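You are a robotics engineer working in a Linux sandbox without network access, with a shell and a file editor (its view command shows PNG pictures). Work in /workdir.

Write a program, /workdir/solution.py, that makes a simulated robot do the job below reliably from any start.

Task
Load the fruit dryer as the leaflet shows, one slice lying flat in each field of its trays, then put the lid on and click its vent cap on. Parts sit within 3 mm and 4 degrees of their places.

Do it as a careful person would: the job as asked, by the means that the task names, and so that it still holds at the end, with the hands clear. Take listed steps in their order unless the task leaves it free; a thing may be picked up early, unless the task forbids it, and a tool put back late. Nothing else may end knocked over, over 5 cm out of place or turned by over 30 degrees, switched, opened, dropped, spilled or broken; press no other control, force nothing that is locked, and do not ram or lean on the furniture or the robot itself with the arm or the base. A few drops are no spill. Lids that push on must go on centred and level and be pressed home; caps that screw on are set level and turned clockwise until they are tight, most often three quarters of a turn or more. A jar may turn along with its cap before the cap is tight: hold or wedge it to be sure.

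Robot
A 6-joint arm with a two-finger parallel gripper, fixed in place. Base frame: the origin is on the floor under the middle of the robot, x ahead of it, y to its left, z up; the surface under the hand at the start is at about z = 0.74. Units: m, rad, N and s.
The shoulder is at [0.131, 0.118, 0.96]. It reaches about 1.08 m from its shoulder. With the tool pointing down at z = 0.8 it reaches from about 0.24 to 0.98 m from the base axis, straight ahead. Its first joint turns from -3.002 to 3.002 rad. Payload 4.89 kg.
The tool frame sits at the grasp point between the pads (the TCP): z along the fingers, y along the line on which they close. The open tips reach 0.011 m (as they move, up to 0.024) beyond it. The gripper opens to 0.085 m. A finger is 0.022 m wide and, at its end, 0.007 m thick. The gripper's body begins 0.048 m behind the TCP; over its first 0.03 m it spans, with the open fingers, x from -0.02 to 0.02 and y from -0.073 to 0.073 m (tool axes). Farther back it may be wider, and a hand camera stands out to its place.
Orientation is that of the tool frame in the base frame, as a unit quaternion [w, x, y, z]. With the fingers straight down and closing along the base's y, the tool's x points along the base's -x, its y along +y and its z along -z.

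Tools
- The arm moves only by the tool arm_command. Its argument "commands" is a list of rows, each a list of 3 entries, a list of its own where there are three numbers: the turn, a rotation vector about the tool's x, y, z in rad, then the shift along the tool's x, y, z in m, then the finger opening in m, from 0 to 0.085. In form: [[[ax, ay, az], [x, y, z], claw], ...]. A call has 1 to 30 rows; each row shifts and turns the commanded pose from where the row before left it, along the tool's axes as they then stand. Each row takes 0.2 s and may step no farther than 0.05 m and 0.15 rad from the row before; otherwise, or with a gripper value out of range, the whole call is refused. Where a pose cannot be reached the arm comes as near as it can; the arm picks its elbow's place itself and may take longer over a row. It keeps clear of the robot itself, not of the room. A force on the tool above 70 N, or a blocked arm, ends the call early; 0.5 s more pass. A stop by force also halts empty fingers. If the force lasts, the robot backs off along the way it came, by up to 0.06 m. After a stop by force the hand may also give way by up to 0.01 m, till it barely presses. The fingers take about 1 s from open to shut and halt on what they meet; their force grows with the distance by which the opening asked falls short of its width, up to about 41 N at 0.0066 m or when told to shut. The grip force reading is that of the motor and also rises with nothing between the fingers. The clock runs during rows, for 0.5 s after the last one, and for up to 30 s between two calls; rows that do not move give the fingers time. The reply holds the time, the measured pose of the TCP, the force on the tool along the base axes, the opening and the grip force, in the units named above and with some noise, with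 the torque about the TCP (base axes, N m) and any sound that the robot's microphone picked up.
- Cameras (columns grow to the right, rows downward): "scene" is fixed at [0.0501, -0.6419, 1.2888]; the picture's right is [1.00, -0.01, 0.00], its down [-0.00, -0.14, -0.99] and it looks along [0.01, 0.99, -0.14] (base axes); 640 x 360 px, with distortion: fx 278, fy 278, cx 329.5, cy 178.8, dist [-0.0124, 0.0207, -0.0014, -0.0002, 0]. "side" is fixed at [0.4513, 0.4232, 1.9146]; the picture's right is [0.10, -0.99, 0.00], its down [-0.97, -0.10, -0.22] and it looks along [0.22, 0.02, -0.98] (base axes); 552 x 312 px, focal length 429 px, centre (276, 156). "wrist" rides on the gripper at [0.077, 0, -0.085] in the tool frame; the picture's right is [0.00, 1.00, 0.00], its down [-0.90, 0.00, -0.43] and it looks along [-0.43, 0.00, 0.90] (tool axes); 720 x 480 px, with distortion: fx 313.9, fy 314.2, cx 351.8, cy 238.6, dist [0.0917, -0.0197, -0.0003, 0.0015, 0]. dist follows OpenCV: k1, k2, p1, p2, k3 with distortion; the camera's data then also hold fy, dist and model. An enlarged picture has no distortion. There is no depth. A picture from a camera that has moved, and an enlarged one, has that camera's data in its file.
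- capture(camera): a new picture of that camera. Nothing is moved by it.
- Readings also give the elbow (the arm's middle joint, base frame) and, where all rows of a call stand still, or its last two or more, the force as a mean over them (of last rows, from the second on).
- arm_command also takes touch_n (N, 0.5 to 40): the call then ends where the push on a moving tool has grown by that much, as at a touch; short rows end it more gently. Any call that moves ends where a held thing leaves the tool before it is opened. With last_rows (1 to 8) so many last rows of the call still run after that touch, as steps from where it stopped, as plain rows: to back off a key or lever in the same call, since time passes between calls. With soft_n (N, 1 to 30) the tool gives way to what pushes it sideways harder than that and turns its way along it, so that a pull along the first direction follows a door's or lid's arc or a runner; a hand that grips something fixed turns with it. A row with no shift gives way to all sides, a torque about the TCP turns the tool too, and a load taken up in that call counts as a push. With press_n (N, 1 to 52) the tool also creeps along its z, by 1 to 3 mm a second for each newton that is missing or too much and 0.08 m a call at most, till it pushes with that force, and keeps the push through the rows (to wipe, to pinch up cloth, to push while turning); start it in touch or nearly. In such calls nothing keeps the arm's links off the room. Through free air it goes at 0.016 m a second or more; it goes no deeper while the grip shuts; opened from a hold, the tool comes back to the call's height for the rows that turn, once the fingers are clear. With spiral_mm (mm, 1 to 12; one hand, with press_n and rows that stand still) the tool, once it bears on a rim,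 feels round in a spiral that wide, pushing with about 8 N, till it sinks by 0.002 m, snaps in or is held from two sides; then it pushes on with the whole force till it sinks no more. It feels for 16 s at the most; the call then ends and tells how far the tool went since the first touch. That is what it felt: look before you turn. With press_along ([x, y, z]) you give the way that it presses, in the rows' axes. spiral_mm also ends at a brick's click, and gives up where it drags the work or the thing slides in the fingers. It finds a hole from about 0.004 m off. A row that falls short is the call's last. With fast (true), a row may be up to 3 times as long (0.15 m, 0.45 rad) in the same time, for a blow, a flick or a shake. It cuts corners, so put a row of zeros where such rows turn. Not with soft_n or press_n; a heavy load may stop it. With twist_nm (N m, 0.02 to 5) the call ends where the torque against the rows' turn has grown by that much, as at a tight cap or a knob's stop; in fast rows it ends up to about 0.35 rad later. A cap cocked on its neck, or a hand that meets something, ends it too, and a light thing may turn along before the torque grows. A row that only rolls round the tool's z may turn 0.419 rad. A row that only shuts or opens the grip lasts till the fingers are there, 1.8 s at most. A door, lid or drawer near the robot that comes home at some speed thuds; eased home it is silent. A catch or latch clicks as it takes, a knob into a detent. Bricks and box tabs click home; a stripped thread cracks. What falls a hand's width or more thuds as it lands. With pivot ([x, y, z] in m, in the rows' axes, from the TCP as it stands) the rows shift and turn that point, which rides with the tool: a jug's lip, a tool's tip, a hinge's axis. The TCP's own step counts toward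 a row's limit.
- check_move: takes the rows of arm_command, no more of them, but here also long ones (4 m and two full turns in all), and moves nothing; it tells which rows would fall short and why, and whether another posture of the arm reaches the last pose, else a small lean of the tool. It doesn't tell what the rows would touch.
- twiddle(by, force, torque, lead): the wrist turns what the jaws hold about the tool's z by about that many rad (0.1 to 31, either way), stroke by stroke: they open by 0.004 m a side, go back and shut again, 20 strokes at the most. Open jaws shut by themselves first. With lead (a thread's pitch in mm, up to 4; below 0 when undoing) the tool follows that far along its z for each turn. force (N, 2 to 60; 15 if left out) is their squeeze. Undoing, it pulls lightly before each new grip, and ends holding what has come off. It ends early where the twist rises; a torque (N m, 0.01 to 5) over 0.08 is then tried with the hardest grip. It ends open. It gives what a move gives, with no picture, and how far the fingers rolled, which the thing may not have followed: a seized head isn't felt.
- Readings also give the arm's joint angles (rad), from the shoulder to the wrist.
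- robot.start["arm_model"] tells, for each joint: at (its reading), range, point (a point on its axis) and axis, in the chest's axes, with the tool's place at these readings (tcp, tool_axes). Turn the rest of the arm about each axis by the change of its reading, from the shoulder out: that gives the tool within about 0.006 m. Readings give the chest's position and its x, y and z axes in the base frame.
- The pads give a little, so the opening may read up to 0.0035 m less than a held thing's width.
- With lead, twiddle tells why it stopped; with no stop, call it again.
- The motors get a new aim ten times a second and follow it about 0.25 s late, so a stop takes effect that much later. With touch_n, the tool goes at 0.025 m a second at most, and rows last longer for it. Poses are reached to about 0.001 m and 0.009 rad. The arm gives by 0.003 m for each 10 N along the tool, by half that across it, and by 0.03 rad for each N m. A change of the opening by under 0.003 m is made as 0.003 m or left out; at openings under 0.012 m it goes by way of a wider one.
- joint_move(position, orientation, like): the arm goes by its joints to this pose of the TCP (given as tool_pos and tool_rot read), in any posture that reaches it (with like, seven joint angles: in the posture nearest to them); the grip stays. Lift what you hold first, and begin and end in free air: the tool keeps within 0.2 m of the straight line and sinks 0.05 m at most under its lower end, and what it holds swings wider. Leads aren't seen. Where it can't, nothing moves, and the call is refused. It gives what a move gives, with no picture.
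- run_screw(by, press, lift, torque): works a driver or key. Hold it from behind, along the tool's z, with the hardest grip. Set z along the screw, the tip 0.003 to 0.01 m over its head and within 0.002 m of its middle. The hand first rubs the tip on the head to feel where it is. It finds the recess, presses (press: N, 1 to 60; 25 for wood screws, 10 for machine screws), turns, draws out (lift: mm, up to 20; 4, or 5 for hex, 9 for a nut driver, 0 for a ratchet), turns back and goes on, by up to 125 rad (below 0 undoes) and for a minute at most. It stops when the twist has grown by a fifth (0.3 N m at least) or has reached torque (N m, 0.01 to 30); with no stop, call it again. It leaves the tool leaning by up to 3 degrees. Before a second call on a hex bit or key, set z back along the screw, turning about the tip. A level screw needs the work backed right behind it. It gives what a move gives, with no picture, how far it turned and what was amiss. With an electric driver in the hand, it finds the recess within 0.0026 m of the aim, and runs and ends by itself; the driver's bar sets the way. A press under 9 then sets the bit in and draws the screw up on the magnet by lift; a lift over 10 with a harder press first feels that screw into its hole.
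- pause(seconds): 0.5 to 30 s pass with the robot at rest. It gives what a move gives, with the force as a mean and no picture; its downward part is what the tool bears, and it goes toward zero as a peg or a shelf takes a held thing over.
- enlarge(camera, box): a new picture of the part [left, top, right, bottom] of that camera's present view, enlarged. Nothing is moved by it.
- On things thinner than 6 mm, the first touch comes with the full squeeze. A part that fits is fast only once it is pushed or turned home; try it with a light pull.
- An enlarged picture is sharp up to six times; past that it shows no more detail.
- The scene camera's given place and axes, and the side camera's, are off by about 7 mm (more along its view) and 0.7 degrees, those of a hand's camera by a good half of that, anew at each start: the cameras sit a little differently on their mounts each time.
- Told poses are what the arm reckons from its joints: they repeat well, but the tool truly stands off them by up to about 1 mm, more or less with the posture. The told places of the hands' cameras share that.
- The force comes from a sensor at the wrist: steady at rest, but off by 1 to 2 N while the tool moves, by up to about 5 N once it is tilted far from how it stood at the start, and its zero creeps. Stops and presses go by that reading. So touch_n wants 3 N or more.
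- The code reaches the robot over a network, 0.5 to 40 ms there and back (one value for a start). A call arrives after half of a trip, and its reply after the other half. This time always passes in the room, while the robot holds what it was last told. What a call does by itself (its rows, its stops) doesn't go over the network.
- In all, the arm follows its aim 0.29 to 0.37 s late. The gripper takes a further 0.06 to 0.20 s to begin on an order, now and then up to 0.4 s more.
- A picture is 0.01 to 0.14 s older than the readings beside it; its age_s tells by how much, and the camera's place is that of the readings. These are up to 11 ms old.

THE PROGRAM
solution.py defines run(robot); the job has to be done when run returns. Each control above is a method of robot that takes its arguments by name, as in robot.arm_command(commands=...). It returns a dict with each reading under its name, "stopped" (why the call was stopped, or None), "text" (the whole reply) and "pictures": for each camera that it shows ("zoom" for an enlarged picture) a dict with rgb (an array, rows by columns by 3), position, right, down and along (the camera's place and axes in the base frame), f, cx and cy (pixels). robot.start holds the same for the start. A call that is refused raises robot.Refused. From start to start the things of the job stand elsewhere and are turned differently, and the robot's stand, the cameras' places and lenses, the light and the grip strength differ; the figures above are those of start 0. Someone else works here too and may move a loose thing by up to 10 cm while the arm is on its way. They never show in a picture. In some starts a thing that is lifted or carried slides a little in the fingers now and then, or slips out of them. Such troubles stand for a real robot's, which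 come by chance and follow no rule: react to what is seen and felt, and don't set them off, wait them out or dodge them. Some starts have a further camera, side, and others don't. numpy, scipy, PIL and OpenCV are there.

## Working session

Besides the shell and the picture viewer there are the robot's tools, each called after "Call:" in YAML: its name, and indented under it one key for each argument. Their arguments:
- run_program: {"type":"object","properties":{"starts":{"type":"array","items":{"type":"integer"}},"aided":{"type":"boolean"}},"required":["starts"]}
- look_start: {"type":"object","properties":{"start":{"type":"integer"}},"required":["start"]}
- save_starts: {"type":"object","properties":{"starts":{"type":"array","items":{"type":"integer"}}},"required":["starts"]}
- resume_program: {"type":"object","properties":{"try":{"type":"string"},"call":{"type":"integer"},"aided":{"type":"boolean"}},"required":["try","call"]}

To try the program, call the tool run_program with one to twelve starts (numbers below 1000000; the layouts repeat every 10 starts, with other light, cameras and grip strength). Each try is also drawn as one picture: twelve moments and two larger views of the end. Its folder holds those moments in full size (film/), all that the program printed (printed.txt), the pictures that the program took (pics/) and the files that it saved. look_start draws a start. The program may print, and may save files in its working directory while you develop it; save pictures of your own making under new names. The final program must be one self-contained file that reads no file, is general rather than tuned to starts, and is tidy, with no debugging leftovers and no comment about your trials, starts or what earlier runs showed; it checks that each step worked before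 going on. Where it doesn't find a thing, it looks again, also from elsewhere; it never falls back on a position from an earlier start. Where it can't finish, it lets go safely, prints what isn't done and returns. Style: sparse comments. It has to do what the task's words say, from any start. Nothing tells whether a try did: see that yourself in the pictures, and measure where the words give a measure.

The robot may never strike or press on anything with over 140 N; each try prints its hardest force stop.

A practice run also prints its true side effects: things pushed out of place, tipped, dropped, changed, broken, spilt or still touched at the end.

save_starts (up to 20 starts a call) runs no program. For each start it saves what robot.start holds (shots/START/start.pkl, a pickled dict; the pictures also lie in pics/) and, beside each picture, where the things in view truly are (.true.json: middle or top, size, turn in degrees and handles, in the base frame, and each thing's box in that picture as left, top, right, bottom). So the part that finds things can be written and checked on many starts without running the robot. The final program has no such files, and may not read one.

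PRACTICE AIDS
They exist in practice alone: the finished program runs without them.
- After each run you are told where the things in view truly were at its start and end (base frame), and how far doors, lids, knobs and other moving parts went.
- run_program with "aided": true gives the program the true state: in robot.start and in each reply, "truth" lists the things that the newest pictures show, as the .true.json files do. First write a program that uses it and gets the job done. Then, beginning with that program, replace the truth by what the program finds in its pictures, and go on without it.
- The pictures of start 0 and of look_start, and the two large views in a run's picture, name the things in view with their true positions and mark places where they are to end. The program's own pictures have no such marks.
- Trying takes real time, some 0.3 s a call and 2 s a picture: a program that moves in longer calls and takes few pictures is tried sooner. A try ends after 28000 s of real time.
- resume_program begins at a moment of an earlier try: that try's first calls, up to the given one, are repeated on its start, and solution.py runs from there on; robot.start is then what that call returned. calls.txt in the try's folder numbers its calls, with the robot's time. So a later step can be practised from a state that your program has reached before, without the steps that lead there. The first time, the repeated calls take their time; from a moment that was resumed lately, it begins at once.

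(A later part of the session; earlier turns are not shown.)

```bash
cd /workdir && cat src/b_vis.py
```

```text
# ---------------------------------------------------------------- the parts' edges

# An edge's cue is how the Lab colour changes across it, outward; ANY takes any change.
LIGHTER, DARKER, ANY = (1, 0, 0), (-1, 0, 0), (0, 0, 0)
ALWAYS, FACING, AVERTED = (-9, 9), (0.1, 9), (-9, 0.1)


def edges(points, normals, z, cue, slant=ALWAYS, reach=1.0):
    """Rows of point, normal, cue, the slants of view that show it, and its search limit."""
    return np.array([[*point, z, *normal, 0, *cue, *slant, reach]
                     for point, normal in zip(points, normals)], float)


def bar(axis, at, side, half, z, cue, step=0.005, **options):
    along = np.linspace(-half, half, int(2 * half / step) + 1)
    order = slice(None, None, -1 if axis else 1)
    return edges([(at, t)[order] for t in along], [(side, 0)[order]] * len(along), z, cue, **options)


def outline(inset, z, cue, **options):
    half = (HALF_LENGTH - inset, HALF_WIDTH - inset)
    return np.vstack([bar(axis, side * half[axis], side, half[1 - axis] - 0.009, z, cue, 0.003, **options)
                      for axis in (0, 1) for side in (-1, 1)])


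def circle(radius, z, cue, count=60, **options):
    normals = np.array([heading(a)[:2] for a in np.arange(count) * 2 * np.pi / count])
    return edges(radius * normals, normals, z, cue, **options)


GRILLE = np.vstack([circle(r, BASE_HEIGHT, ANY) for r in np.arange(0.008, 0.056, 0.002)])
BASE = np.vstack(
    [outline(0.010, BASE_HEIGHT, DARKER, slant=(-9, 0.45)),
     outline(0.007, BASE_HEIGHT + LIP, DARKER, slant=(0.75, 9))]
    + [circle(r + step, BASE_HEIGHT + 0.0005, cue, 40, reach=0.0035)
       for r in (0.028, 0.044, 0.052) for step, cue in ((0, DARKER), (0.004, LIGHTER))])
TRAY_RIM = np.vstack([outline(WALL_WIDTH, TRAY_PITCH + LIP, LIGHTER),
                      outline(0, TRAY_PITCH, DARKER, slant=(-0.9, 0.03))])
TRAY = np.vstack(
    [TRAY_RIM, outline(0, 0, DARKER, slant=(0.03, 9), reach=0.02)]
    + [bar(0, k * SLAT_PITCH + side * 0.0023, side, 0.06, FLOOR, DARKER, 0.017, slant=(-9, 0.2), reach=0.02)
       for k in range(-11, 12) if abs(k) != 4 for side in (-1, 1)]
    + [bar(1, side * SPINE_WIDTH / 2, side, 0.1, SPINE_TOP, ANY, slant=AVERTED, reach=0.003) for side in (-1, 1)])
TRAY_ENDS = TRAY_RIM[TRAY_RIM[:, 3] != 0]
RIB_FEET = np.array(list(product((-RIB_AT, RIB_AT), np.outer((-1, 1), np.linspace(0.012, 0.065, 12)).flat, [FLOOR])))
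LID_FRAME = np.vstack([outline(0, FRAME_TOP, (0, 0.3, 1)), outline(0.005, FRAME_TOP, (0, -0.3, -1))])
NECK = np.vstack([circle(NECK_BORE, NECK_TOP, LIGHTER, 90, slant=AVERTED),
                  circle(NECK_BORE, NECK_TOP, ANY, 45, slant=FACING, reach=0.02),
                  circle(NECK_RADIUS, NECK_TOP, ANY, 45, slant=AVERTED, reach=0.003)])
LID = np.vstack([NECK, outline(0, FRAME_TOP, ANY, slant=(-9, 0.03)), outline(0, 0, ANY, slant=(0.03, 9)),
                 outline(0.005, FRAME_TOP, ANY, slant=(-0.1, 9), reach=0.02),
                 outline(0.003, 0, ANY, slant=(-9, -0.2), reach=0.02)])
CAP = np.vstack([circle(CAP_RADIUS, CAP_HEIGHT, (0, 1, 0.3), slant=(-9, 0)),
                 circle(CAP_RADIUS, 0, (0, 1, 0.3), slant=(0, 9))])
SLICE_OUTLINES = {fruit: circle(SLICE_RADIUS[fruit], SLICE_HEIGHT, cue) for fruit, cue in
                  (('pineapple', (0, 0, -1)), ('orange', (0, -0.7, -0.7)), ('kiwi', (0, 0.7, -0.7)))}
SLICES = {
    'pineapple': np.vstack([circle(0.0287, SLICE_HEIGHT, (0, 0, -1), slant=AVERTED),
                            circle(0.009, SLICE_HEIGHT, (0.9, 0, 0.4), 36),
                            circle(0.0283, 0, (0, 0, -1), slant=(0.42, 9), reach=0.02)]),
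    'orange': np.vstack([circle(0.0233, SLICE_HEIGHT, (0.6, -0.6, -0.5)),
                         circle(0.0263, SLICE_HEIGHT, (-0.8, 0.6, 0), reach=0.02)]),
    'kiwi': np.vstack([circle(0.0224, SLICE_HEIGHT, (0, 1, 0)),
                       circle(0.007, SLICE_HEIGHT, (-0.8, -0.6, 0), 24, reach=0.02)]),
}
# The cap with its side in deep shade, an orange slice from below, and pineapple in a soft picture.
OTHER_LOOKS = {
    'cap': np.vstack([CAP[CAP[:, 2] > 0], circle(CAP_RADIUS - 0.0004, CAP_HEIGHT, ANY, slant=(0, 9))]),
    'orange': SLICES['orange'] * np.r_[0.97, 0.97, [1] * 10],
    'pineapple': np.vstack([circle(0.029, SLICE_HEIGHT, (0, 0, -1), slant=AVERTED),
                            circle(0.0085, SLICE_HEIGHT, (0.9, 0, 0.4), 36),
                            circle(0.0286, 0, (0, 0, -1), slant=(0.42, 9), reach=0.02)]),
}
# The least and the greatest hue, and the least richness, of a tint.
COLOURS = {'orange': (30, 73, 0.55), 'pineapple': (63, 93, 0.3), 'kiwi': (93, 135, 0.3), 'cap': (140, 220, 0.35)}

# How far a pose may be from its guess: x, y, z, then turns about them.
LYING = np.array([0.02, 0.02, 0.0003, 0.002, 0.002, 0.2])
LOOSE = np.array([0.02, 0.02, 0.02, 0.2, 0.2, 0.2])


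# ---------------------------------------------------------------- vision

def tool_pose(reply):
    w, x, y, z = reply['tool_rot']
    return frame(reply['tool_pos'], Rotation.from_quat([x, y, z, w]).as_matrix())


def camera_pose(picture):
    axes = np.column_stack([picture[name] for name in ('right', 'down', 'along')])
    return frame(picture['position'], Rotation.from_matrix(axes).as_matrix())


class View:
    """One picture of the hand camera."""

    def __init__(self, reply, mount, balance):
        picture = reply['pictures']['wrist']
        self.tool, self.told = tool_pose(reply), camera_pose(picture)
        self.pose = self.told @ mount
        self.focal = np.array([picture['f'], picture.get('fy', picture['f'])])
        self.centre = np.array([picture['cx'], picture['cy']])
        self.dist = picture.get('dist', np.zeros(5))
        rgb = picture['rgb'].astype(np.float32) * np.float32(balance)
        self.clear = np.zeros(rgb.shape[:2], np.uint8)
        self.clear[3:-3, 3:-3] = 1
        for hull in hand_hulls(reply['width']):
            self.hide(carry(self.tool, hull))
        self.rgb = rgb * np.float32(0.6 / max(np.percentile(rgb[self.clear > 0].mean(1), 85), 1))
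        self.lab = cv2.cvtColor(np.clip(self.rgb, 0, 1), cv2.COLOR_RGB2Lab)
        smooth = cv2.GaussianBlur(self.lab, (0, 0), 0.8)
        self.slopes = [cv2.Sobel(smooth, cv2.CV_32F, dx, 1 - dx, scale=1 / 8) for dx in (1, 0)]

    def project(self, points, pose=None):
        pose = self.pose if pose is None else pose
        local = (points - pose[:3, 3]) @ pose[:3, :3]
        x, y = np.moveaxis(local[..., :2] / np.maximum(local[..., 2:], 1e-3), -1, 0)
        k1, k2, p1, p2, k3 = self.dist
        r2 = np.minimum(x * x + y * y, 2.5)
        gain = 1 + r2 * (k1 + r2 * (k2 + r2 * k3))
        bent = np.stack([x * gain + 2 * p1 * x * y + p2 * (r2 + 2 * x * x),
                         y * gain + 2 * p2 * x * y + p1 * (r2 + 2 * y * y)], -1)
        return np.clip(bent * self.focal + self.centre, -5000, 5000)

    def coloured(self, kind, share=1.0):
        """Where the picture has the hue of a fruit or of the cap, and that share of its richness."""
        red, yellow = np.moveaxis(tint(cv2.GaussianBlur(self.rgb, (0, 0), 1)), -1, 0)
        least, most, richness = COLOURS[kind]
        hue = np.degrees(np.arctan2(yellow, red)) % 360
        return (hue > least) & (hue < most) & (np.hypot(red, yellow) > share * richness)

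    def without_fruit(self):
        flesh = np.any([self.coloured(fruit) for fruit in SLICES], axis=0).astype(np.uint8)
        flesh = cv2.morphologyEx(flesh, cv2.MORPH_OPEN, np.ones((7, 7)))
        view = copy(self)
        view.clear = self.clear * (1 - cv2.dilate(flesh, np.ones((7, 7))))
        return view

    def hide(self, points):
        first, second = np.triu_indices(len(points))
        pixels = self.project((points[first] + points[second]) / 2)
        hull = cv2.convexHull(pixels.round().astype(np.int32))
        cv2.fillConvexPoly(self.clear, hull, 0)
        cv2.polylines(self.clear, [hull], True, 0, 5)

    @staticmethod
    def sample(image, pixels):
        grid = pixels.astype(np.float32)
        if not grid.size:
            return np.zeros(grid.shape[:-1] + image.shape[2:], image.dtype)
        if grid.ndim == 2:
            return cv2.remap(image, grid[None], None, cv2.INTER_LINEAR)[0]
        return cv2.remap(image, grid, None, cv2.INTER_LINEAR)

    def shows(self, points):
        return self.sample(self.clear, self.project(np.atleast_2d(points))) > 0

    def colour(self, points):
        """The colours at those of the points that are in view."""
        return self.sample(self.rgb, self.project(points))[self.shows(points)]

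    def strips(self, model, pose, reach, count):
        """The strength of an edge along a short line across each visible edge point."""
        model = model[model[:, 11] >= reach]
        points, normals, axis = carry(pose, model[:, :3]), model[:, 3:6] @ pose[:3, :3].T, pose[:3, 2]
        eye = self.pose[:3, 3] - points
        slant = (eye * normals).sum(1) / np.maximum(eye @ axis, 1e-3)
        seen = (slant >= model[:, 9]) & (slant < model[:, 10]) & self.shows(points)
        model, points, normals = model[seen], points[seen], normals[seen]
        pixels = self.project(points)
        along = self.project(points + 1e-3 * np.cross(axis, normals)) - pixels
        along /= np.linalg.norm(along, axis=1, keepdims=True) + 1e-9
        across = along[:, ::-1] * (1, -1)
        scale = ((self.project(points + 1e-3 * normals) - pixels) * across).sum(1) * 1e3
        across *= np.sign(scale)[:, None]
        step = np.maximum(np.abs(scale) * reach, 2) / (count // 2)
        grid = pixels[:, None] + np.outer(step, np.arange(count) - count // 2)[..., None] * across[:, None]
        slope = sum(self.sample(image, grid + shift * along[:, None]) * across[:, None, i:i + 1]
                    for i, image in enumerate(self.slopes) for shift in (-1.5, 0, 1.5)) / 3
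        cue = model[:, None, 6:9]
        strength = np.where(cue.any(2), (slope * cue).sum(2), np.linalg.norm(slope, axis=2))
        return Trace(model, pixels, across), step, strength * self.sample(self.clear, grid)

    def trace(self, model, pose, reach):
        """The edge points found within reach, and the plain ones looked for."""
        line, step, strength = self.strips(model, pose, reach, 21)
        middle = strength[:, 1:-1]
        peak = (middle >= strength[:, :-2]) & (middle > strength[:, 2:]) & (middle > 0.6)
        rank = peak * np.sqrt(np.abs(middle)) * (1 - 0.5 * np.linspace(-0.9, 0.9, 19) ** 2)
        found = np.flatnonzero(rank.any(1))
        best = rank[found].argmax(1) + 1
        before, top, after = (strength[found, best + k] for k in (-1, 0, 1))
        offset = step[found] * (best - 10 + (before - after) / (2 * (before - 2 * top + after)))
        pixels = line.pixels[found] + offset[:, None] * line.across[found]
        return Trace(line.model[found], pixels, line.across[found]), line.model[line.model[:, 11] == 1]

    def misfit(self, trace, pose, camera=None):
        return ((self.project(carry(pose, trace.model[:, :3]), camera) - trace.pixels) * trace.across).sum(1)

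    def plan(self, z, around, span, cell):
        """The picture laid on the plane at height z, and where it shows that plane."""
        steps = np.arange(-int(span / cell) * 2, int(span / cell) * 2) * cell / 2 + cell / 4
        x, y = np.meshgrid(around[0] + steps, around[1] + steps, indexing='ij')
        pixels = self.project(np.dstack([x, y, np.full_like(x, z)]))
        lab, clear = (cv2.resize(self.sample(image, pixels), None, fx=0.5, fy=0.5, interpolation=cv2.INTER_AREA)
                      for image in (self.lab, self.clear))
        return lab, cv2.erode(clear, np.ones((5, 5))), np.array(around[:2]) + steps[0] + cell / 4

    def scan(self, model, z, yaws=(0.0,), around=None, within=0.4, count=4):
        """Level poses at height z where the model's edges fit best, with their scores."""
        cell, top = 0.002, np.median(model[:, 2])
        if around is None:
            around = self.pose[:3, 3] + self.pose[:3, 2] * 0.6 * (self.pose[2, 3] - z)
        half = int(np.hypot(*model[:, :2].T).max() / cell) + 2
        lab, clear, origin = self.plan(z + top, around, within + half * cell, cell)
        lab = cv2.GaussianBlur(lab, (0, 0), 0.6)
        dx, dy = (cv2.Sobel(lab, cv2.CV_32F, 1 - i, i, scale=1 / 8) for i in (1, 0))
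        cue = model[0, 6:9]
        if cue.any():
            first, second = (d @ np.float32(cue) for d in (dx, dy))
            size = np.hypot(first, second) + 1.0
        else:
            first, second = (dx * dx - dy * dy).sum(2), 2 * (dx * dy).sum(2)
            size = (dx * dx + dy * dy).sum(2) + 1.0
        fields = [field * clear / size for field in (first, second)]
        best, best_yaw = np.full(clear.shape, -1.0), np.zeros(clear.shape)
        for yaw in yaws:
            cells = tuple((carry(level((0, 0, 0), yaw), model[:, :3])[:, :2] / cell + half).round().astype(int).T)
            angle = (np.arctan2(model[:, 4], model[:, 3]) + yaw) * (1 if cue.any() else 2)
            sign = np.sign(model[:, 6:9] @ cue) if cue.any() else 1
            score = 0
            for field, part in zip(fields, (np.cos(angle), np.sin(angle))):
                kernel = np.zeros((2 * half + 1,) * 2, np.float32)
                np.add.at(kernel, cells, sign * part / len(model))
                score = score + cv2.filter2D(field, -1, kernel, borderType=cv2.BORDER_CONSTANT)
            best_yaw[score > best] = yaw
            best = np.maximum(best, score)
        best[:half] = best[-half:] = best[:, :half] = best[:, -half:] = -1
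        places = []
        for _ in range(count):
            row, column = np.unravel_index(best.argmax(), best.shape)
            place = (*(origin + cell * np.array([row, column])), z)
            places.append((best[row, column], level(place, best_yaw[row, column])))
            cv2.circle(best, (int(column), int(row)), half // 2, -1, -1)
        return places


Trace = namedtuple('Trace', 'model pixels across')
Fit = namedtuple('Fit', 'pose support spread')


def slopes_of(function, values):
    errors = function(values)
    steps = 1e-6 * np.eye(len(values))
    return errors, np.column_stack([(function(values + step) - errors) / 1e-6 for step in steps])


def search(view, model, guess, leeway, reach):
    """The best of many poses within reach of the guess, by rounds of drawing and picking."""
    line, step, strength = view.strips(model, guess, reach, 61)
    if len(step) < 8:
        return guess
    _, slopes = slopes_of(lambda change: view.misfit(line, altered(guess, change)) / step, np.zeros(6))
    spread = np.minimum(leeway, 18 / (np.abs(slopes).max(0) + 1e-9))
    worth = np.pad(np.maximum(strength, 0) / (np.abs(strength) + 1.5), ((0, 0), (1, 1)))
    random, best = np.random.default_rng(0), np.zeros((1, 6))
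    for blur, scatter in ((2.5, 1.0), (2.0, 0.4), (1.5, 0.2), (1.0, 0.1), (0.7, 0.05)):
        draws = best[random.integers(len(best), size=1200)] + scatter * spread * random.normal(size=(1200, 6))
        draws = np.vstack([best, draws])
        cells = np.clip(draws @ slopes.T + 31.5, 0, 62).astype(int)
        score = gaussian_filter1d(worth, blur)[np.arange(len(step)), cells].mean(1)
        best = draws[np.argsort(0.002 * ((draws / leeway) ** 2).sum(1) - score)[:30]]
    return altered(guess, best[0])


def solve(misfit, values, leeway, softnesses):
    """Least squares in pixels that heeds errors less the more they exceed the softness."""
    for softness in softnesses:
        errors, slopes = slopes_of(misfit, values)
        weighted = slopes.T * min(4.0, 200 / len(errors)) / (1 + (errors / softness) ** 2)
        information = weighted @ slopes + np.diag(leeway ** -2.0)
        values = values - np.linalg.solve(information, weighted @ errors + values / leeway ** 2)
    return values, np.linalg.inv(information)


def fit(view, model, guess, leeway, reach=0.006):
    """The pose near the guess that lays the model's edges on those in the view."""
    change = change_to(search(view, model, guess, leeway, reach) if reach > 0.003 else guess, guess)
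    for reach in (0.003, 0.002, 0.0012):
        trace, sought = view.trace(model, altered(guess, change), reach)
        if min(len(trace.model), len(sought)) < 8:
            return Fit(guess, 0.0, np.inf)
        change, variance = solve(lambda values: view.misfit(trace, altered(guess, values)), change, leeway,
                                 np.maximum(reach * np.array([600, 400, 250, 250]), 0.6))
    pose = altered(guess, change)
    depth = (carry(pose, trace.model[:, :3]) - view.pose[:3, 3]) @ view.pose[:3, 2]
    close = np.abs(view.misfit(trace, pose)) < np.maximum(1, 0.0006 * view.focal[0] / depth)
    met = trace.model[close & (trace.model[:, 11] == 1)]
    met, sought = ((rows[:, 3:5] @ [(1, -1, 0, 0), (0, 0, 1, -1)] > 0.7).sum(0) for rows in (met, sought))
    weakest = min(met[sought >= 8] / sought[sought >= 8], default=0)
    return Fit(pose, (2 * met.sum() / sought.sum() + weakest) / 3, np.sqrt(np.linalg.eigvalsh(variance[:2, :2]).max()))


def tint(colours):
    """Logarithms of red over green and of green over blue."""
    return -np.diff(np.log(np.maximum(colours, 0) + 0.02), axis=-1)


def teal(colours):
    """The share of the colours that are those of the knob and the cap."""
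    red, yellow = tint(colours).T
    return ((red < -0.35) & (np.abs(yellow) < 0.3)).sum() / max(len(colours), 30)


def slatted(view, pose):
    """The share of a tray's floor where the slats are lighter than the gaps beside them."""
    slats = np.array([(k * SLAT_PITCH, side * y, FLOOR) for k in range(-10, 11) if abs(k) != 4
                      for y in np.linspace(0.02, 0.06, 5) for side in (-1, 1)])
    slat, left, right = (view.sample(view.lab, view.project(carry(pose, slats + (shift, 0, 0))))[:, 0]
                         for shift in (0, SLAT_PITCH / 2, -SLAT_PITCH / 2))
    shown = view.shows(carry(pose, slats))
    return (shown & (slat > np.maximum(left, right) + 2)).sum() / max(shown.sum(), 150)


def in_step(view, pose):
    """How well a tray's dark ribs and its ends, which unlike the slats do not repeat, fit the view."""
    points = [carry(pose, RIB_FEET + shift) for shift in (0.002 * UP, (SLAT_PITCH, 0, 0), (-SLAT_PITCH, 0, 0))]
    shown = np.all([view.shows(some) for some in points], axis=0)
    rib, left, right = (view.sample(view.lab, view.project(some))[:, 0] for some in points)
    trace, sought = view.trace(TRAY_ENDS, pose, 0.002)
    return ((shown & (rib < 0.85 * np.maximum(left, right))).sum() / max(shown.sum(), 16)
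            + (np.abs(view.misfit(trace, pose)) < 2).sum() / max(len(sought), 30))


def roughness(view, pose):
    """How fast the lightness typically changes within a part's outline."""
    points = carry(pose, list(product(np.linspace(-0.095, 0.095, 24), np.linspace(-0.06, 0.06, 16), [0.008])))
    pixels = view.project(points[view.shows(points)])
    return np.median(np.r_[np.hypot(*(view.sample(image, pixels)[:, 0] for image in view.slopes)), 9])


def has_flesh(view, fruit, pose):
    """Whether the colour there, leaving out glare, is that of the fruit."""
    tints = tint(view.colour(carry(pose, rings((0.013, 0.016, 0.019), [SLICE_HEIGHT]))))
    if len(tints) < 30:
        return False
    richness = np.hypot(*tints.T)
    red, yellow = np.median(tints[richness >= np.median(richness)], axis=0)
    least, most, _ = COLOURS[fruit]
    return np.hypot(red, yellow) > 0.2 and least < np.degrees(np.arctan2(yellow, red)) < most
```

Call:
run_program:
  starts: [103450,214561,325672,436783,547894,658905,769016,870127,981238,192349]
  aided: false

```text
start 103450: the program ran to its end; ended at 564 s after 285 calls; force stops 0; side effects: none; picture: runs/032_start103450/film.png
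truly, at the start (base frame, m): fruit dryer base middle [0.765, 0.45, 0.771], turned -95.0 degrees; drying tray middle [0.564, 0.706, 0.756], turned -89.0 degrees; pineapple ring middle [0.793, 0.259, 0.757], turned -91.0 degrees; pineapple ring middle [0.708, 0.176, 0.757], turned -24.0 degrees; pineapple ring middle [0.54, 0.093, 0.757], turned 43.0 degrees; pineapple ring middle [0.792, 0.091, 0.757], turned 110.0 degrees; pineapple ring middle [0.625, 0.26, 0.757], turned 177.0 degrees; pineapple ring middle [0.54, 0.177, 0.757], turned -116.0 degrees; drying tray middle [0.764, 0.715, 0.756], turned -89.0 degrees; orange slice middle [0.708, 0.092, 0.757], turned -91.0 degrees; orange slice middle [0.541, 0.261, 0.757], turned -24.0 degrees; orange slice middle [0.792, 0.175, 0.757], turned 43.0 degrees; kiwi slice middle [0.709, 0.26, 0.757], turned 110.0 degrees; kiwi slice middle [0.624, 0.092, 0.757], turned 177.0 degrees; kiwi slice middle [0.624, 0.176, 0.757], turned -116.0 degrees; dryer lid middle [0.568, 0.44, 0.758], turned -90.0 degrees
truly, at the end (base frame, m): fruit dryer base middle [0.765, 0.45, 0.771], turned -95.0 degrees; drying tray middle [0.769, 0.449, 0.814], turned -95.0 degrees; pineapple ring middle [0.802, 0.372, 0.812], turned -105.0 degrees; pineapple ring middle [0.731, 0.452, 0.812], turned -24.0 degrees; pineapple ring middle [0.815, 0.519, 0.812], turned 44.0 degrees; pineapple ring middle [0.724, 0.379, 0.812], turned 153.0 degrees; pineapple ring middle [0.808, 0.446, 0.812], turned 177.0 degrees; pineapple ring middle [0.737, 0.526, 0.812], turned -116.0 degrees; drying tray middle [0.769, 0.449, 0.842], turned -95.0 degrees; orange slice middle [0.808, 0.446, 0.84], turned -90.0 degrees; orange slice middle [0.815,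 0.519, 0.84], turned -23.0 degrees; orange slice middle [0.801, 0.371, 0.84], turned 44.0 degrees; kiwi slice middle [0.723, 0.379, 0.84], turned 111.0 degrees; kiwi slice middle [0.737, 0.526, 0.84], turned 178.0 degrees; kiwi slice middle [0.73, 0.452, 0.84], turned -115.0 degrees; dryer lid middle [0.769, 0.449, 0.872], turned -95.0 degrees
The dryer is loaded and closed.

start 214561: the program ran to its end; ended at 555 s after 283 calls; force stops 0; side effects: none; picture: runs/032_start214561/film.png
truly, at the start (base frame, m): fruit dryer base middle [0.768, 0.44, 0.771], turned -89.0 degrees; drying tray middle [0.554, 0.72, 0.756], turned -89.0 degrees; pineapple ring middle [0.762, 0.258, 0.757], turned -89.0 degrees; pineapple ring middle [0.68, 0.172, 0.757], turned -22.0 degrees; pineapple ring middle [0.515, 0.083, 0.757], turned 45.0 degrees; pineapple ring middle [0.766, 0.09, 0.757], turned 112.0 degrees; pineapple ring middle [0.594, 0.254, 0.757], turned 179.0 degrees; pineapple ring middle [0.512, 0.167, 0.757], turned -114.0 degrees; drying tray middle [0.775, 0.705, 0.756], turned -99.0 degrees; orange slice middle [0.683, 0.088, 0.757], turned -89.0 degrees; orange slice middle [0.51, 0.251, 0.757], turned -22.0 degrees; orange slice middle [0.764, 0.174, 0.757], turned 45.0 degrees; kiwi slice middle [0.678, 0.256, 0.757], turned 112.0 degrees; kiwi slice middle [0.599, 0.086, 0.757], turned 179.0 degrees; kiwi slice middle [0.596, 0.17, 0.757], turned -114.0 degrees; dryer lid middle [0.568, 0.44, 0.758], turned -90.0 degrees
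truly, at the end (base frame, m): fruit dryer base middle [0.768, 0.44, 0.771], turned -89.0 degrees; drying tray middle [0.773, 0.439, 0.814], turned -89.0 degrees; pineapple ring middle [0.736, 0.365, 0.812], turned -103.0 degrees; pineapple ring middle [0.734, 0.439, 0.812], turned -22.0 degrees; pineapple ring middle [0.81, 0.515, 0.812], turned 46.0 degrees; pineapple ring middle [0.815, 0.367, 0.812], turned 113.0 degrees; pineapple ring middle [0.813, 0.44, 0.812], turned 179.0 degrees; pineapple ring middle [0.733, 0.513, 0.812], turned -114.0 degrees; drying tray middle [0.773, 0.439, 0.842], turned -89.0 degrees; orange slice middle [0.813, 0.441, 0.84], turned -89.0 degrees; orange slice middle [0.81, 0.514, 0.84], turned -22.0 degrees; orange slice middle [0.814, 0.366, 0.84], turned 45.0 degrees; kiwi slice middle [0.735, 0.364, 0.84], turned 126.0 degrees; kiwi slice middle [0.731, 0.512, 0.84], turned 179.0 degrees; kiwi slice middle [0.734, 0.439, 0.84], turned -114.0 degrees; dryer lid middle [0.773, 0.439, 0.872], turned -89.0 degrees
The dryer is loaded and closed.

start 325672: the program ran to its end; ended at 603 s after 311 calls; force stops 0; side effects: none; picture: runs/032_start325672/film.png
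truly, at the start (base frame, m): fruit dryer base middle [0.765, 0.456, 0.771], turned -89.0 degrees; drying tray middle [0.565, 0.708, 0.756], turned -95.0 degrees; pineapple ring middle [0.797, 0.253, 0.757], turned -87.0 degrees; pineapple ring middle [0.718, 0.164, 0.757], turned -20.0 degrees; pineapple ring middle [0.556, 0.07, 0.757], turned 47.0 degrees; pineapple ring middle [0.807, 0.085, 0.757], turned 114.0 degrees; pineapple ring middle [0.629, 0.243, 0.757], turned -179.0 degrees; pineapple ring middle [0.551, 0.154, 0.757], turned -112.0 degrees; drying tray middle [0.782, 0.718, 0.756], turned -87.0 degrees; orange slice middle [0.723, 0.08, 0.757], turned -87.0 degrees; orange slice middle [0.546, 0.238, 0.757], turned -20.0 degrees; orange slice middle [0.802, 0.169, 0.757], turned 47.0 degrees; kiwi slice middle [0.713, 0.248, 0.757], turned 114.0 degrees; kiwi slice middle [0.639, 0.075, 0.757], turned -179.0 degrees; kiwi slice middle [0.634, 0.159, 0.757], turned -112.0 degrees; dryer lid middle [0.568, 0.44, 0.758], turned -90.0 degrees
truly, at the end (base frame, m): fruit dryer base middle [0.765, 0.456, 0.771], turned -89.0 degrees; drying tray middle [0.77, 0.457, 0.814], turned -89.0 degrees; pineapple ring middle [0.811, 0.383, 0.812], turned -87.0 degrees; pineapple ring middle [0.732, 0.456, 0.812], turned -20.0 degrees; pineapple ring middle [0.807, 0.53, 0.812], turned 47.0 degrees; pineapple ring middle [0.732, 0.382, 0.812], turned 115.0 degrees; pineapple ring middle [0.808, 0.457, 0.812], turned -179.0 degrees; pineapple ring middle [0.729, 0.53, 0.812], turned -112.0 degrees; drying tray middle [0.769, 0.457, 0.842], turned -89.0 degrees; orange slice middle [0.809, 0.458, 0.84], turned -90.0 degrees; orange slice middle [0.807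, 0.531, 0.84], turned -24.0 degrees; orange slice middle [0.81, 0.385, 0.84], turned 44.0 degrees; kiwi slice middle [0.733, 0.382, 0.84], turned 111.0 degrees; kiwi slice middle [0.728, 0.53, 0.84], turned 178.0 degrees; kiwi slice middle [0.731, 0.456, 0.84], turned -122.0 degrees; dryer lid middle [0.769, 0.458, 0.872], turned -89.0 degrees
Looking again: the tray does not lie in the fingers as it should
The dryer is loaded and closed.

start 436783: the program ran to its end; ended at 598 s after 310 calls; force stops 0; side effects: none; picture: runs/032_start436783/film.png
truly, at the start (base frame, m): fruit dryer base middle [0.76, 0.44, 0.771], turned -90.0 degrees; drying tray middle [0.584, 0.721, 0.756], turned -91.0 degrees; pineapple ring middle [0.76, 0.258, 0.757], turned -90.0 degrees; pineapple ring middle [0.676, 0.174, 0.757], turned -23.0 degrees; pineapple ring middle [0.508, 0.091, 0.757], turned 44.0 degrees; pineapple ring middle [0.76, 0.09, 0.757], turned 111.0 degrees; pineapple ring middle [0.592, 0.258, 0.757], turned 178.0 degrees; pineapple ring middle [0.508, 0.175, 0.757], turned -115.0 degrees; drying tray middle [0.778, 0.713, 0.756], turned -84.0 degrees; orange slice middle [0.676, 0.09, 0.757], turned -90.0 degrees; orange slice middle [0.508, 0.259, 0.757], turned -23.0 degrees; orange slice middle [0.76, 0.174, 0.757], turned 44.0 degrees; kiwi slice middle [0.676, 0.258, 0.757], turned 111.0 degrees; kiwi slice middle [0.592, 0.09, 0.757], turned 178.0 degrees; kiwi slice middle [0.592, 0.174, 0.757], turned -115.0 degrees; dryer lid middle [0.57, 0.441, 0.758], turned -89.0 degrees
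truly, at the end (base frame, m): fruit dryer base middle [0.76, 0.44, 0.771], turned -90.0 degrees; drying tray middle [0.764, 0.44, 0.814], turned -90.0 degrees; pineapple ring middle [0.725, 0.366, 0.812], turned -104.0 degrees; pineapple ring middle [0.726, 0.441, 0.812], turned -23.0 degrees; pineapple ring middle [0.805, 0.514, 0.812], turned 44.0 degrees; pineapple ring middle [0.803, 0.367, 0.812], turned 111.0 degrees; pineapple ring middle [0.804, 0.441, 0.812], turned 178.0 degrees; pineapple ring middle [0.726, 0.514, 0.812], turned -115.0 degrees; drying tray middle [0.765, 0.44, 0.842], turned -90.0 degrees; orange slice middle [0.803, 0.441, 0.84], turned -90.0 degrees; orange slice middle [0.805, 0.515, 0.84], turned -23.0 degrees; orange slice middle [0.805, 0.366, 0.84], turned 40.0 degrees; kiwi slice middle [0.726, 0.366, 0.84], turned 121.0 degrees; kiwi slice middle [0.725, 0.515, 0.84], turned 178.0 degrees; kiwi slice middle [0.726, 0.44, 0.84], turned -120.0 degrees; dryer lid middle [0.765, 0.44, 0.872], turned -90.0 degrees
Looking again: the kiwi does not lie in the fingers as it should
The dryer is loaded and closed.

start 547894: the program ran to its end; ended at 628 s after 318 calls; force stops 0; side effects: none; picture: runs/032_start547894/film.png
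truly, at the start (base frame, m): fruit dryer base middle [0.767, 0.432, 0.771], turned -86.0 degrees; drying tray middle [0.565, 0.715, 0.756], turned -91.0 degrees; pineapple ring middle [0.799, 0.244, 0.757], turned -90.0 degrees; pineapple ring middle [0.714, 0.161, 0.757], turned -23.0 degrees; pineapple ring middle [0.545, 0.078, 0.757], turned 44.0 degrees; pineapple ring middle [0.797, 0.076, 0.757], turned 111.0 degrees; pineapple ring middle [0.631, 0.246, 0.757], turned 178.0 degrees; pineapple ring middle [0.546, 0.162, 0.757], turned -115.0 degrees; drying tray middle [0.768, 0.691, 0.756], turned -92.0 degrees; orange slice middle [0.713, 0.077, 0.757], turned -90.0 degrees; orange slice middle [0.547, 0.246, 0.757], turned -23.0 degrees; orange slice middle [0.798, 0.16, 0.757], turned 44.0 degrees; kiwi slice middle [0.715, 0.245, 0.757], turned 111.0 degrees; kiwi slice middle [0.629, 0.078, 0.757], turned 178.0 degrees; kiwi slice middle [0.63, 0.162, 0.757], turned -115.0 degrees; dryer lid middle [0.568, 0.444, 0.758], turned -91.0 degrees
truly, at the end (base frame, m): fruit dryer base middle [0.767, 0.432, 0.771], turned -86.0 degrees; drying tray middle [0.771, 0.432, 0.814], turned -86.0 degrees; pineapple ring middle [0.738, 0.356, 0.812], turned -90.0 degrees; pineapple ring middle [0.733, 0.429, 0.812], turned -24.0 degrees; pineapple ring middle [0.805, 0.509, 0.812], turned 43.0 degrees; pineapple ring middle [0.816, 0.361, 0.812], turned 111.0 degrees; pineapple ring middle [0.81, 0.436, 0.812], turned 178.0 degrees; pineapple ring middle [0.727, 0.504, 0.812], turned -116.0 degrees; drying tray middle [0.771, 0.433, 0.842], turned -86.0 degrees; orange slice middle [0.81, 0.436, 0.84], turned -91.0 degrees; orange slice middle [0.804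, 0.51, 0.84], turned -23.0 degrees; orange slice middle [0.815, 0.362, 0.84], turned 43.0 degrees; kiwi slice middle [0.737, 0.356, 0.84], turned 25.0 degrees; kiwi slice middle [0.727, 0.504, 0.84], turned 177.0 degrees; kiwi slice middle [0.732, 0.429, 0.84], turned -116.0 degrees; dryer lid middle [0.771, 0.433, 0.872], turned -86.0 degrees
The dryer is loaded and closed.

start 658905: the program ran to its end; ended at 609 s after 306 calls; force stops 0; side effects: none; picture: runs/032_start658905/film.png
truly, at the start (base frame, m): fruit dryer base middle [0.768, 0.424, 0.771], turned -89.0 degrees; drying tray middle [0.571, 0.699, 0.756], turned -91.0 degrees; pineapple ring middle [0.791, 0.242, 0.757], turned -90.0 degrees; pineapple ring middle [0.707, 0.157, 0.757], turned -23.0 degrees; pineapple ring middle [0.539, 0.073, 0.757], turned 44.0 degrees; pineapple ring middle [0.791, 0.074, 0.757], turned 111.0 degrees; pineapple ring middle [0.623, 0.241, 0.757], turned 178.0 degrees; pineapple ring middle [0.539, 0.157, 0.757], turned -115.0 degrees; drying tray middle [0.769, 0.707, 0.756], turned -92.0 degrees; orange slice middle [0.707, 0.073, 0.757], turned -90.0 degrees; orange slice middle [0.539, 0.241, 0.757], turned -23.0 degrees; orange slice middle [0.791, 0.158, 0.757], turned 44.0 degrees; kiwi slice middle [0.707, 0.241, 0.757], turned 111.0 degrees; kiwi slice middle [0.623, 0.073, 0.757], turned 178.0 degrees; kiwi slice middle [0.623, 0.157, 0.757], turned -115.0 degrees; dryer lid middle [0.574, 0.436, 0.758], turned -86.0 degrees
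truly, at the end (base frame, m): fruit dryer base middle [0.768, 0.424, 0.771], turned -89.0 degrees; drying tray middle [0.773, 0.425, 0.814], turned -89.0 degrees; pineapple ring middle [0.813, 0.352, 0.812], turned -104.0 degrees; pineapple ring middle [0.734, 0.425, 0.812], turned -23.0 degrees; pineapple ring middle [0.811, 0.5, 0.812], turned 44.0 degrees; pineapple ring middle [0.735, 0.35, 0.812], turned 111.0 degrees; pineapple ring middle [0.811, 0.425, 0.812], turned 178.0 degrees; pineapple ring middle [0.733, 0.498, 0.812], turned -115.0 degrees; drying tray middle [0.772, 0.424, 0.842], turned -89.0 degrees; orange slice middle [0.812, 0.426, 0.84], turned -90.0 degrees; orange slice middle [0.81, 0.499, 0.84], turned -23.0 degrees; orange slice middle [0.813, 0.351, 0.84], turned 44.0 degrees; kiwi slice middle [0.734, 0.349, 0.84], turned 106.0 degrees; kiwi slice middle [0.733, 0.499, 0.84], turned 178.0 degrees; kiwi slice middle [0.733, 0.424, 0.84], turned -115.0 degrees; dryer lid middle [0.772, 0.424, 0.872], turned -89.0 degrees
Looking again: the kiwi is not where it was
The dryer is loaded and closed.

start 769016: the program ran to its end; ended at 626 s after 306 calls; force stops 0; side effects: none; picture: runs/032_start769016/film.png
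truly, at the start (base frame, m): fruit dryer base middle [0.775, 0.456, 0.771], turned -89.0 degrees; drying tray middle [0.566, 0.722, 0.756], turned -89.0 degrees; pineapple ring middle [0.815, 0.261, 0.757], turned -91.0 degrees; pineapple ring middle [0.731, 0.178, 0.757], turned -24.0 degrees; pineapple ring middle [0.562, 0.095, 0.757], turned 43.0 degrees; pineapple ring middle [0.814, 0.093, 0.757], turned 110.0 degrees; pineapple ring middle [0.647, 0.263, 0.757], turned 177.0 degrees; pineapple ring middle [0.563, 0.179, 0.757], turned -116.0 degrees; drying tray middle [0.774, 0.714, 0.756], turned -89.0 degrees; orange slice middle [0.73, 0.094, 0.757], turned -91.0 degrees; orange slice middle [0.563, 0.263, 0.757], turned -24.0 degrees; orange slice middle [0.815, 0.177, 0.757], turned 43.0 degrees; kiwi slice middle [0.731, 0.262, 0.757], turned 110.0 degrees; kiwi slice middle [0.646, 0.095, 0.757], turned 177.0 degrees; kiwi slice middle [0.647, 0.179, 0.757], turned -116.0 degrees; dryer lid middle [0.579, 0.448, 0.758], turned -93.0 degrees
truly, at the end (base frame, m): fruit dryer base middle [0.775, 0.456, 0.771], turned -89.0 degrees; drying tray middle [0.78, 0.456, 0.814], turned -89.0 degrees; pineapple ring middle [0.822, 0.383, 0.812], turned -91.0 degrees; pineapple ring middle [0.741, 0.456, 0.812], turned -24.0 degrees; pineapple ring middle [0.817, 0.531, 0.812], turned 44.0 degrees; pineapple ring middle [0.742, 0.381, 0.812], turned 110.0 degrees; pineapple ring middle [0.82, 0.457, 0.812], turned 179.0 degrees; pineapple ring middle [0.74, 0.531, 0.812], turned -116.0 degrees; drying tray middle [0.78, 0.456, 0.842], turned -89.0 degrees; orange slice middle [0.821, 0.458, 0.84], turned -91.0 degrees; orange slice middle [0.819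, 0.531, 0.84], turned -24.0 degrees; orange slice middle [0.822, 0.383, 0.84], turned 43.0 degrees; kiwi slice middle [0.742, 0.38, 0.84], turned 110.0 degrees; kiwi slice middle [0.74, 0.529, 0.84], turned 177.0 degrees; kiwi slice middle [0.741, 0.456, 0.84], turned -116.0 degrees; dryer lid middle [0.781, 0.456, 0.872], turned -89.0 degrees
The dryer is loaded and closed.

start 870127: the program ran to its end; ended at 622 s after 311 calls; force stops 0; side effects: none; picture: runs/032_start870127/film.png
truly, at the start (base frame, m): fruit dryer base middle [0.763, 0.455, 0.771], turned -92.0 degrees; drying tray middle [0.558, 0.717, 0.756], turned -93.0 degrees; pineapple ring middle [0.762, 0.256, 0.757], turned -87.0 degrees; pineapple ring middle [0.683, 0.167, 0.757], turned -20.0 degrees; pineapple ring middle [0.52, 0.074, 0.757], turned 47.0 degrees; pineapple ring middle [0.772, 0.088, 0.757], turned 114.0 degrees; pineapple ring middle [0.594, 0.246, 0.757], turned -179.0 degrees; pineapple ring middle [0.515, 0.157, 0.757], turned -112.0 degrees; drying tray middle [0.775, 0.72, 0.756], turned -89.0 degrees; orange slice middle [0.688, 0.083, 0.757], turned -87.0 degrees; orange slice middle [0.511, 0.241, 0.757], turned -20.0 degrees; orange slice middle [0.767, 0.172, 0.757], turned 47.0 degrees; kiwi slice middle [0.678, 0.251, 0.757], turned 114.0 degrees; kiwi slice middle [0.604, 0.078, 0.757], turned -179.0 degrees; kiwi slice middle [0.599, 0.162, 0.757], turned -112.0 degrees; dryer lid middle [0.566, 0.454, 0.758], turned -91.0 degrees
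truly, at the end (base frame, m): fruit dryer base middle [0.763, 0.455, 0.771], turned -92.0 degrees; drying tray middle [0.768, 0.455, 0.814], turned -92.0 degrees; pineapple ring middle [0.803, 0.379, 0.812], turned -87.0 degrees; pineapple ring middle [0.729, 0.456, 0.812], turned -20.0 degrees; pineapple ring middle [0.81, 0.528, 0.812], turned 47.0 degrees; pineapple ring middle [0.726, 0.382, 0.812], turned 114.0 degrees; pineapple ring middle [0.806, 0.454, 0.812], turned -179.0 degrees; pineapple ring middle [0.732, 0.53, 0.812], turned -112.0 degrees; drying tray middle [0.768, 0.455, 0.842], turned -92.0 degrees; orange slice middle [0.806, 0.453, 0.84], turned -91.0 degrees; orange slice middle [0.81, 0.527, 0.84], turned -24.0 degrees; orange slice middle [0.804, 0.38, 0.84], turned 43.0 degrees; kiwi slice middle [0.726, 0.382, 0.84], turned 110.0 degrees; kiwi slice middle [0.732, 0.531, 0.84], turned 177.0 degrees; kiwi slice middle [0.729, 0.456, 0.84], turned -116.0 degrees; dryer lid middle [0.768, 0.454, 0.872], turned -92.0 degrees
Looking again: the fingers met something above the tray
The dryer is loaded and closed.

start 981238: the program ran to its end; ended at 558 s after 283 calls; force stops 0; side effects: none; picture: runs/032_start981238/film.png
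truly, at the start (base frame, m): fruit dryer base middle [0.761, 0.429, 0.771], turned -89.0 degrees; drying tray middle [0.577, 0.713, 0.756], turned -89.0 degrees; pineapple ring middle [0.761, 0.25, 0.757], turned -87.0 degrees; pineapple ring middle [0.681, 0.162, 0.757], turned -20.0 degrees; pineapple ring middle [0.517, 0.071, 0.757], turned 47.0 degrees; pineapple ring middle [0.769, 0.082, 0.757], turned 114.0 degrees; pineapple ring middle [0.593, 0.242, 0.757], turned -179.0 degrees; pineapple ring middle [0.513, 0.155, 0.757], turned -112.0 degrees; drying tray middle [0.777, 0.7, 0.756], turned -83.0 degrees; orange slice middle [0.685, 0.078, 0.757], turned -87.0 degrees; orange slice middle [0.51, 0.239, 0.757], turned -20.0 degrees; orange slice middle [0.765, 0.166, 0.757], turned 47.0 degrees; kiwi slice middle [0.677, 0.246, 0.757], turned 114.0 degrees; kiwi slice middle [0.601, 0.074, 0.757], turned -179.0 degrees; kiwi slice middle [0.597, 0.158, 0.757], turned -112.0 degrees; dryer lid middle [0.56, 0.449, 0.758], turned -89.0 degrees
truly, at the end (base frame, m): fruit dryer base middle [0.761, 0.429, 0.771], turned -89.0 degrees; drying tray middle [0.766, 0.429, 0.814], turned -89.0 degrees; pineapple ring middle [0.729, 0.355, 0.812], turned -102.0 degrees; pineapple ring middle [0.728, 0.429, 0.812], turned -21.0 degrees; pineapple ring middle [0.805, 0.504, 0.812], turned 47.0 degrees; pineapple ring middle [0.806, 0.356, 0.812], turned 114.0 degrees; pineapple ring middle [0.805, 0.43, 0.812], turned -180.0 degrees; pineapple ring middle [0.726, 0.503, 0.812], turned -113.0 degrees; drying tray middle [0.766, 0.429, 0.842], turned -89.0 degrees; orange slice middle [0.805, 0.43, 0.84], turned -87.0 degrees; orange slice middle [0.805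, 0.504, 0.84], turned -20.0 degrees; orange slice middle [0.807, 0.357, 0.84], turned 47.0 degrees; kiwi slice middle [0.73, 0.355, 0.84], turned 128.0 degrees; kiwi slice middle [0.726, 0.503, 0.84], turned -179.0 degrees; kiwi slice middle [0.728, 0.429, 0.84], turned -112.0 degrees; dryer lid middle [0.767, 0.43, 0.872], turned -89.0 degrees
The dryer is loaded and closed.

start 192349: the program ran to its end; ended at 618 s after 319 calls; force stops 0; side effects: none; picture: runs/032_start192349/film.png
truly, at the start (base frame, m): fruit dryer base middle [0.763, 0.455, 0.771], turned -90.0 degrees; drying tray middle [0.555, 0.718, 0.756], turned -92.0 degrees; pineapple ring middle [0.777, 0.241, 0.757], turned -93.0 degrees; pineapple ring middle [0.689, 0.161, 0.757], turned -26.0 degrees; pineapple ring middle [0.517, 0.086, 0.757], turned 41.0 degrees; pineapple ring middle [0.768, 0.073, 0.757], turned 108.0 degrees; pineapple ring middle [0.609, 0.249, 0.757], turned 175.0 degrees; pineapple ring middle [0.521, 0.17, 0.757], turned -118.0 degrees; drying tray middle [0.767, 0.71, 0.756], turned -90.0 degrees; orange slice middle [0.684, 0.077, 0.757], turned -93.0 degrees; orange slice middle [0.525, 0.254, 0.757], turned -26.0 degrees; orange slice middle [0.773, 0.157, 0.757], turned 41.0 degrees; kiwi slice middle [0.693, 0.245, 0.757], turned 108.0 degrees; kiwi slice middle [0.6, 0.081, 0.757], turned 175.0 degrees; kiwi slice middle [0.605, 0.165, 0.757], turned -118.0 degrees; dryer lid middle [0.565, 0.439, 0.758], turned -97.0 degrees
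truly, at the end (base frame, m): fruit dryer base middle [0.763, 0.455, 0.771], turned -90.0 degrees; drying tray middle [0.768, 0.455, 0.814], turned -90.0 degrees; pineapple ring middle [0.808, 0.381, 0.812], turned -97.0 degrees; pineapple ring middle [0.73, 0.455, 0.812], turned -30.0 degrees; pineapple ring middle [0.73, 0.529, 0.812], turned 52.0 degrees; pineapple ring middle [0.729, 0.381, 0.812], turned 105.0 degrees; pineapple ring middle [0.807, 0.455, 0.812], turned 171.0 degrees; pineapple ring middle [0.807, 0.529, 0.812], turned -132.0 degrees; drying tray middle [0.768, 0.455, 0.842], turned -90.0 degrees; orange slice middle [0.808, 0.456, 0.84], turned -86.0 degrees; orange slice middle [0.808, 0.53, 0.84], turned -19.0 degrees; orange slice middle [0.809, 0.382, 0.84], turned 48.0 degrees; kiwi slice middle [0.73, 0.381, 0.84], turned 115.0 degrees; kiwi slice middle [0.728, 0.529, 0.84], turned 167.0 degrees; kiwi slice middle [0.73, 0.454, 0.84], turned -106.0 degrees; dryer lid middle [0.769, 0.455, 0.872], turned -90.0 degrees
Looking again: the pineapple is not where it was
Looking again: the kiwi does not lie in the fingers as it should
The dryer is loaded and closed.
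```

```bash
cd /workdir && cat > chk.py <<'E'
import numpy as np,sys
def chk(name,base,t1,pine,t2,orange,kiwi,lid,yaw):
    c,s=np.cos(np.radians(yaw)),np.sin(np.radians(yaw)); R=np.array([[c,-s],[s,c]])
    def err(P,t,rows):
        F=np.array([R@(x,y)+t for x in(-74,0,74) for y in rows]); d=np.linalg.norm(np.reshape(P,(-1,1,2))-F,axis=2)
        assert len(set(d.argmin(1)))==len(F),name
        return d.min(1).max().round(1)
    body=np.array(base)+R@(0,4.7)
    print(name,'pine',err(pine,t1,(39,-39)),'orange',err(orange,t2,(39,)),'kiwi',err(kiwi,t2,(-39,)),'parts',[float(np.linalg.norm(p-body).round(1)) for p in(t1,t2,lid)])
for l in sys.stdin:
    n,*v=l.split(); v=np.array(v,float)
    chk(n,v[0:2],v[2:4],v[4:16],v[16:18],v[18:24],v[24:30],v[30:32],v[32])
E
python chk.py <<'E'
103450 765 450 769 449 802 372 731 452 815 519 724 379 808 446 737 526 769 449 808 446 815 519 801 371 723 379 737 526 730 452 769 449 -95
214561 768 440 773 439 736 365 734 439 810 515 815 367 813 440 733 513 773 439 813 441 810 514 814 366 735 364 731 512 734 439 773 439 -89
325672 765 456 770 457 811 383 732 456 807 530 732 382 808 457 729 530 769 457 809 458 807 531 810 385 733 382 728 530 731 456 769 458 -89
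436783 760 440 764 440 725 366 726 441 805 514 803 367 804 441 726 514 765 440 803 441 805 515 805 366 726 366 725 515 726 440 765 440 -90
547894 767 432 771 432 738 356 733 429 805 509 816 361 810 436 727 504 771 433 810 436 804 510 815 362 737 356 727 504 732 429 771 433 -86
658905 768 424 773 425 813 352 734 425 811 500 735 350 811 425 733 498 772 424 812 426 810 499 813 351 734 349 733 499 733 424 772 424 -89
769016 775 456 780 456 822 383 741 456 817 531 742 381 820 457 740 531 780 456 821 458 819 531 822 383 742 380 740 529 741 456 781 456 -89
870127 763 455 768 455 803 379 729 456 810 528 726 382 806 454 732 530 768 455 806 453 810 527 804 380 726 382 732 531 729 456 768 454 -92
981238 761 429 766 429 729 355 728 429 805 504 806 356 805 430 726 503 766 429 805 430 805 504 807 357 730 355 726 503 728 429 767 430 -89
192349 763 455 768 455 808 381 730 455 730 529 729 381 807 455 807 529 768 455 808 456 808 530 809 382 730 381 728 529 730 454 769 455 -90
E
ls runs/032_start103450 runs/032_start103450/film; python -c "
from PIL import Image; print(Image.open('/workdir/runs/032_start103450/film.png').size)"; grep -c snap runs/032_*/calls.txt; tail -8 runs/032_start103450/calls.txt | cut -c1-250
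```

```text
103450 pine 0.9 orange 1.0 kiwi 0.8 parts [0.9, 0.9, 0.9]
214561 pine 2.2 orange 1.7 kiwi 1.7 parts [1.1, 1.1, 1.1]
325672 pine 1.8 orange 1.5 kiwi 1.7 parts [1.0, 1.2, 2.0]
436783 pine 2.0 orange 1.4 kiwi 1.4 parts [0.7, 0.3, 0.3]
547894 pine 1.3 orange 0.9 kiwi 1.3 parts [0.8, 1.0, 1.0]
658905 pine 1.2 orange 1.7 kiwi 2.1 parts [1.0, 0.7, 0.7]
769016 pine 1.7 orange 2.4 kiwi 1.4 parts [0.3, 0.3, 1.3]
870127 pine 1.6 orange 1.2 kiwi 0.8 parts [0.3, 0.3, 0.9]
981238 pine 1.3 orange 1.5 kiwi 1.8 parts [0.3, 0.3, 1.6]
192349 pine 1.0 orange 2.2 kiwi 1.4 parts [0.3, 0.3, 1.3]
runs/032_start103450:
calls.txt
film
film.png
pics
printed.txt
solution.py

runs/032_start103450/film:
00_0s.png
01_30s.png
02_62s.png
03_92s.png
04_119s.png
05_151s.png
06_181s.png
07_232s.png
08_289s.png
09_369s.png
10_459s.png
11_564s.png
(1280, 1000)
runs/032_start103450/calls.txt:0
runs/032_start192349/calls.txt:0
runs/032_start214561/calls.txt:0
runs/032_start325672/calls.txt:0
runs/032_start436783/calls.txt:0
runs/032_start547894/calls.txt:0
runs/032_start658905/calls.txt:0
runs/032_start769016/calls.txt:0
runs/032_start870127/calls.txt:0
runs/032_start981238/calls.txt:0
278 549.8 s arm_command
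279 556.3 s arm_command
280 556.3 s capture
281 558.0 s arm_command
282 561.5 s arm_command
283 563.1 s arm_command
284 564.5 s arm_command
285 564.5 s capture
```

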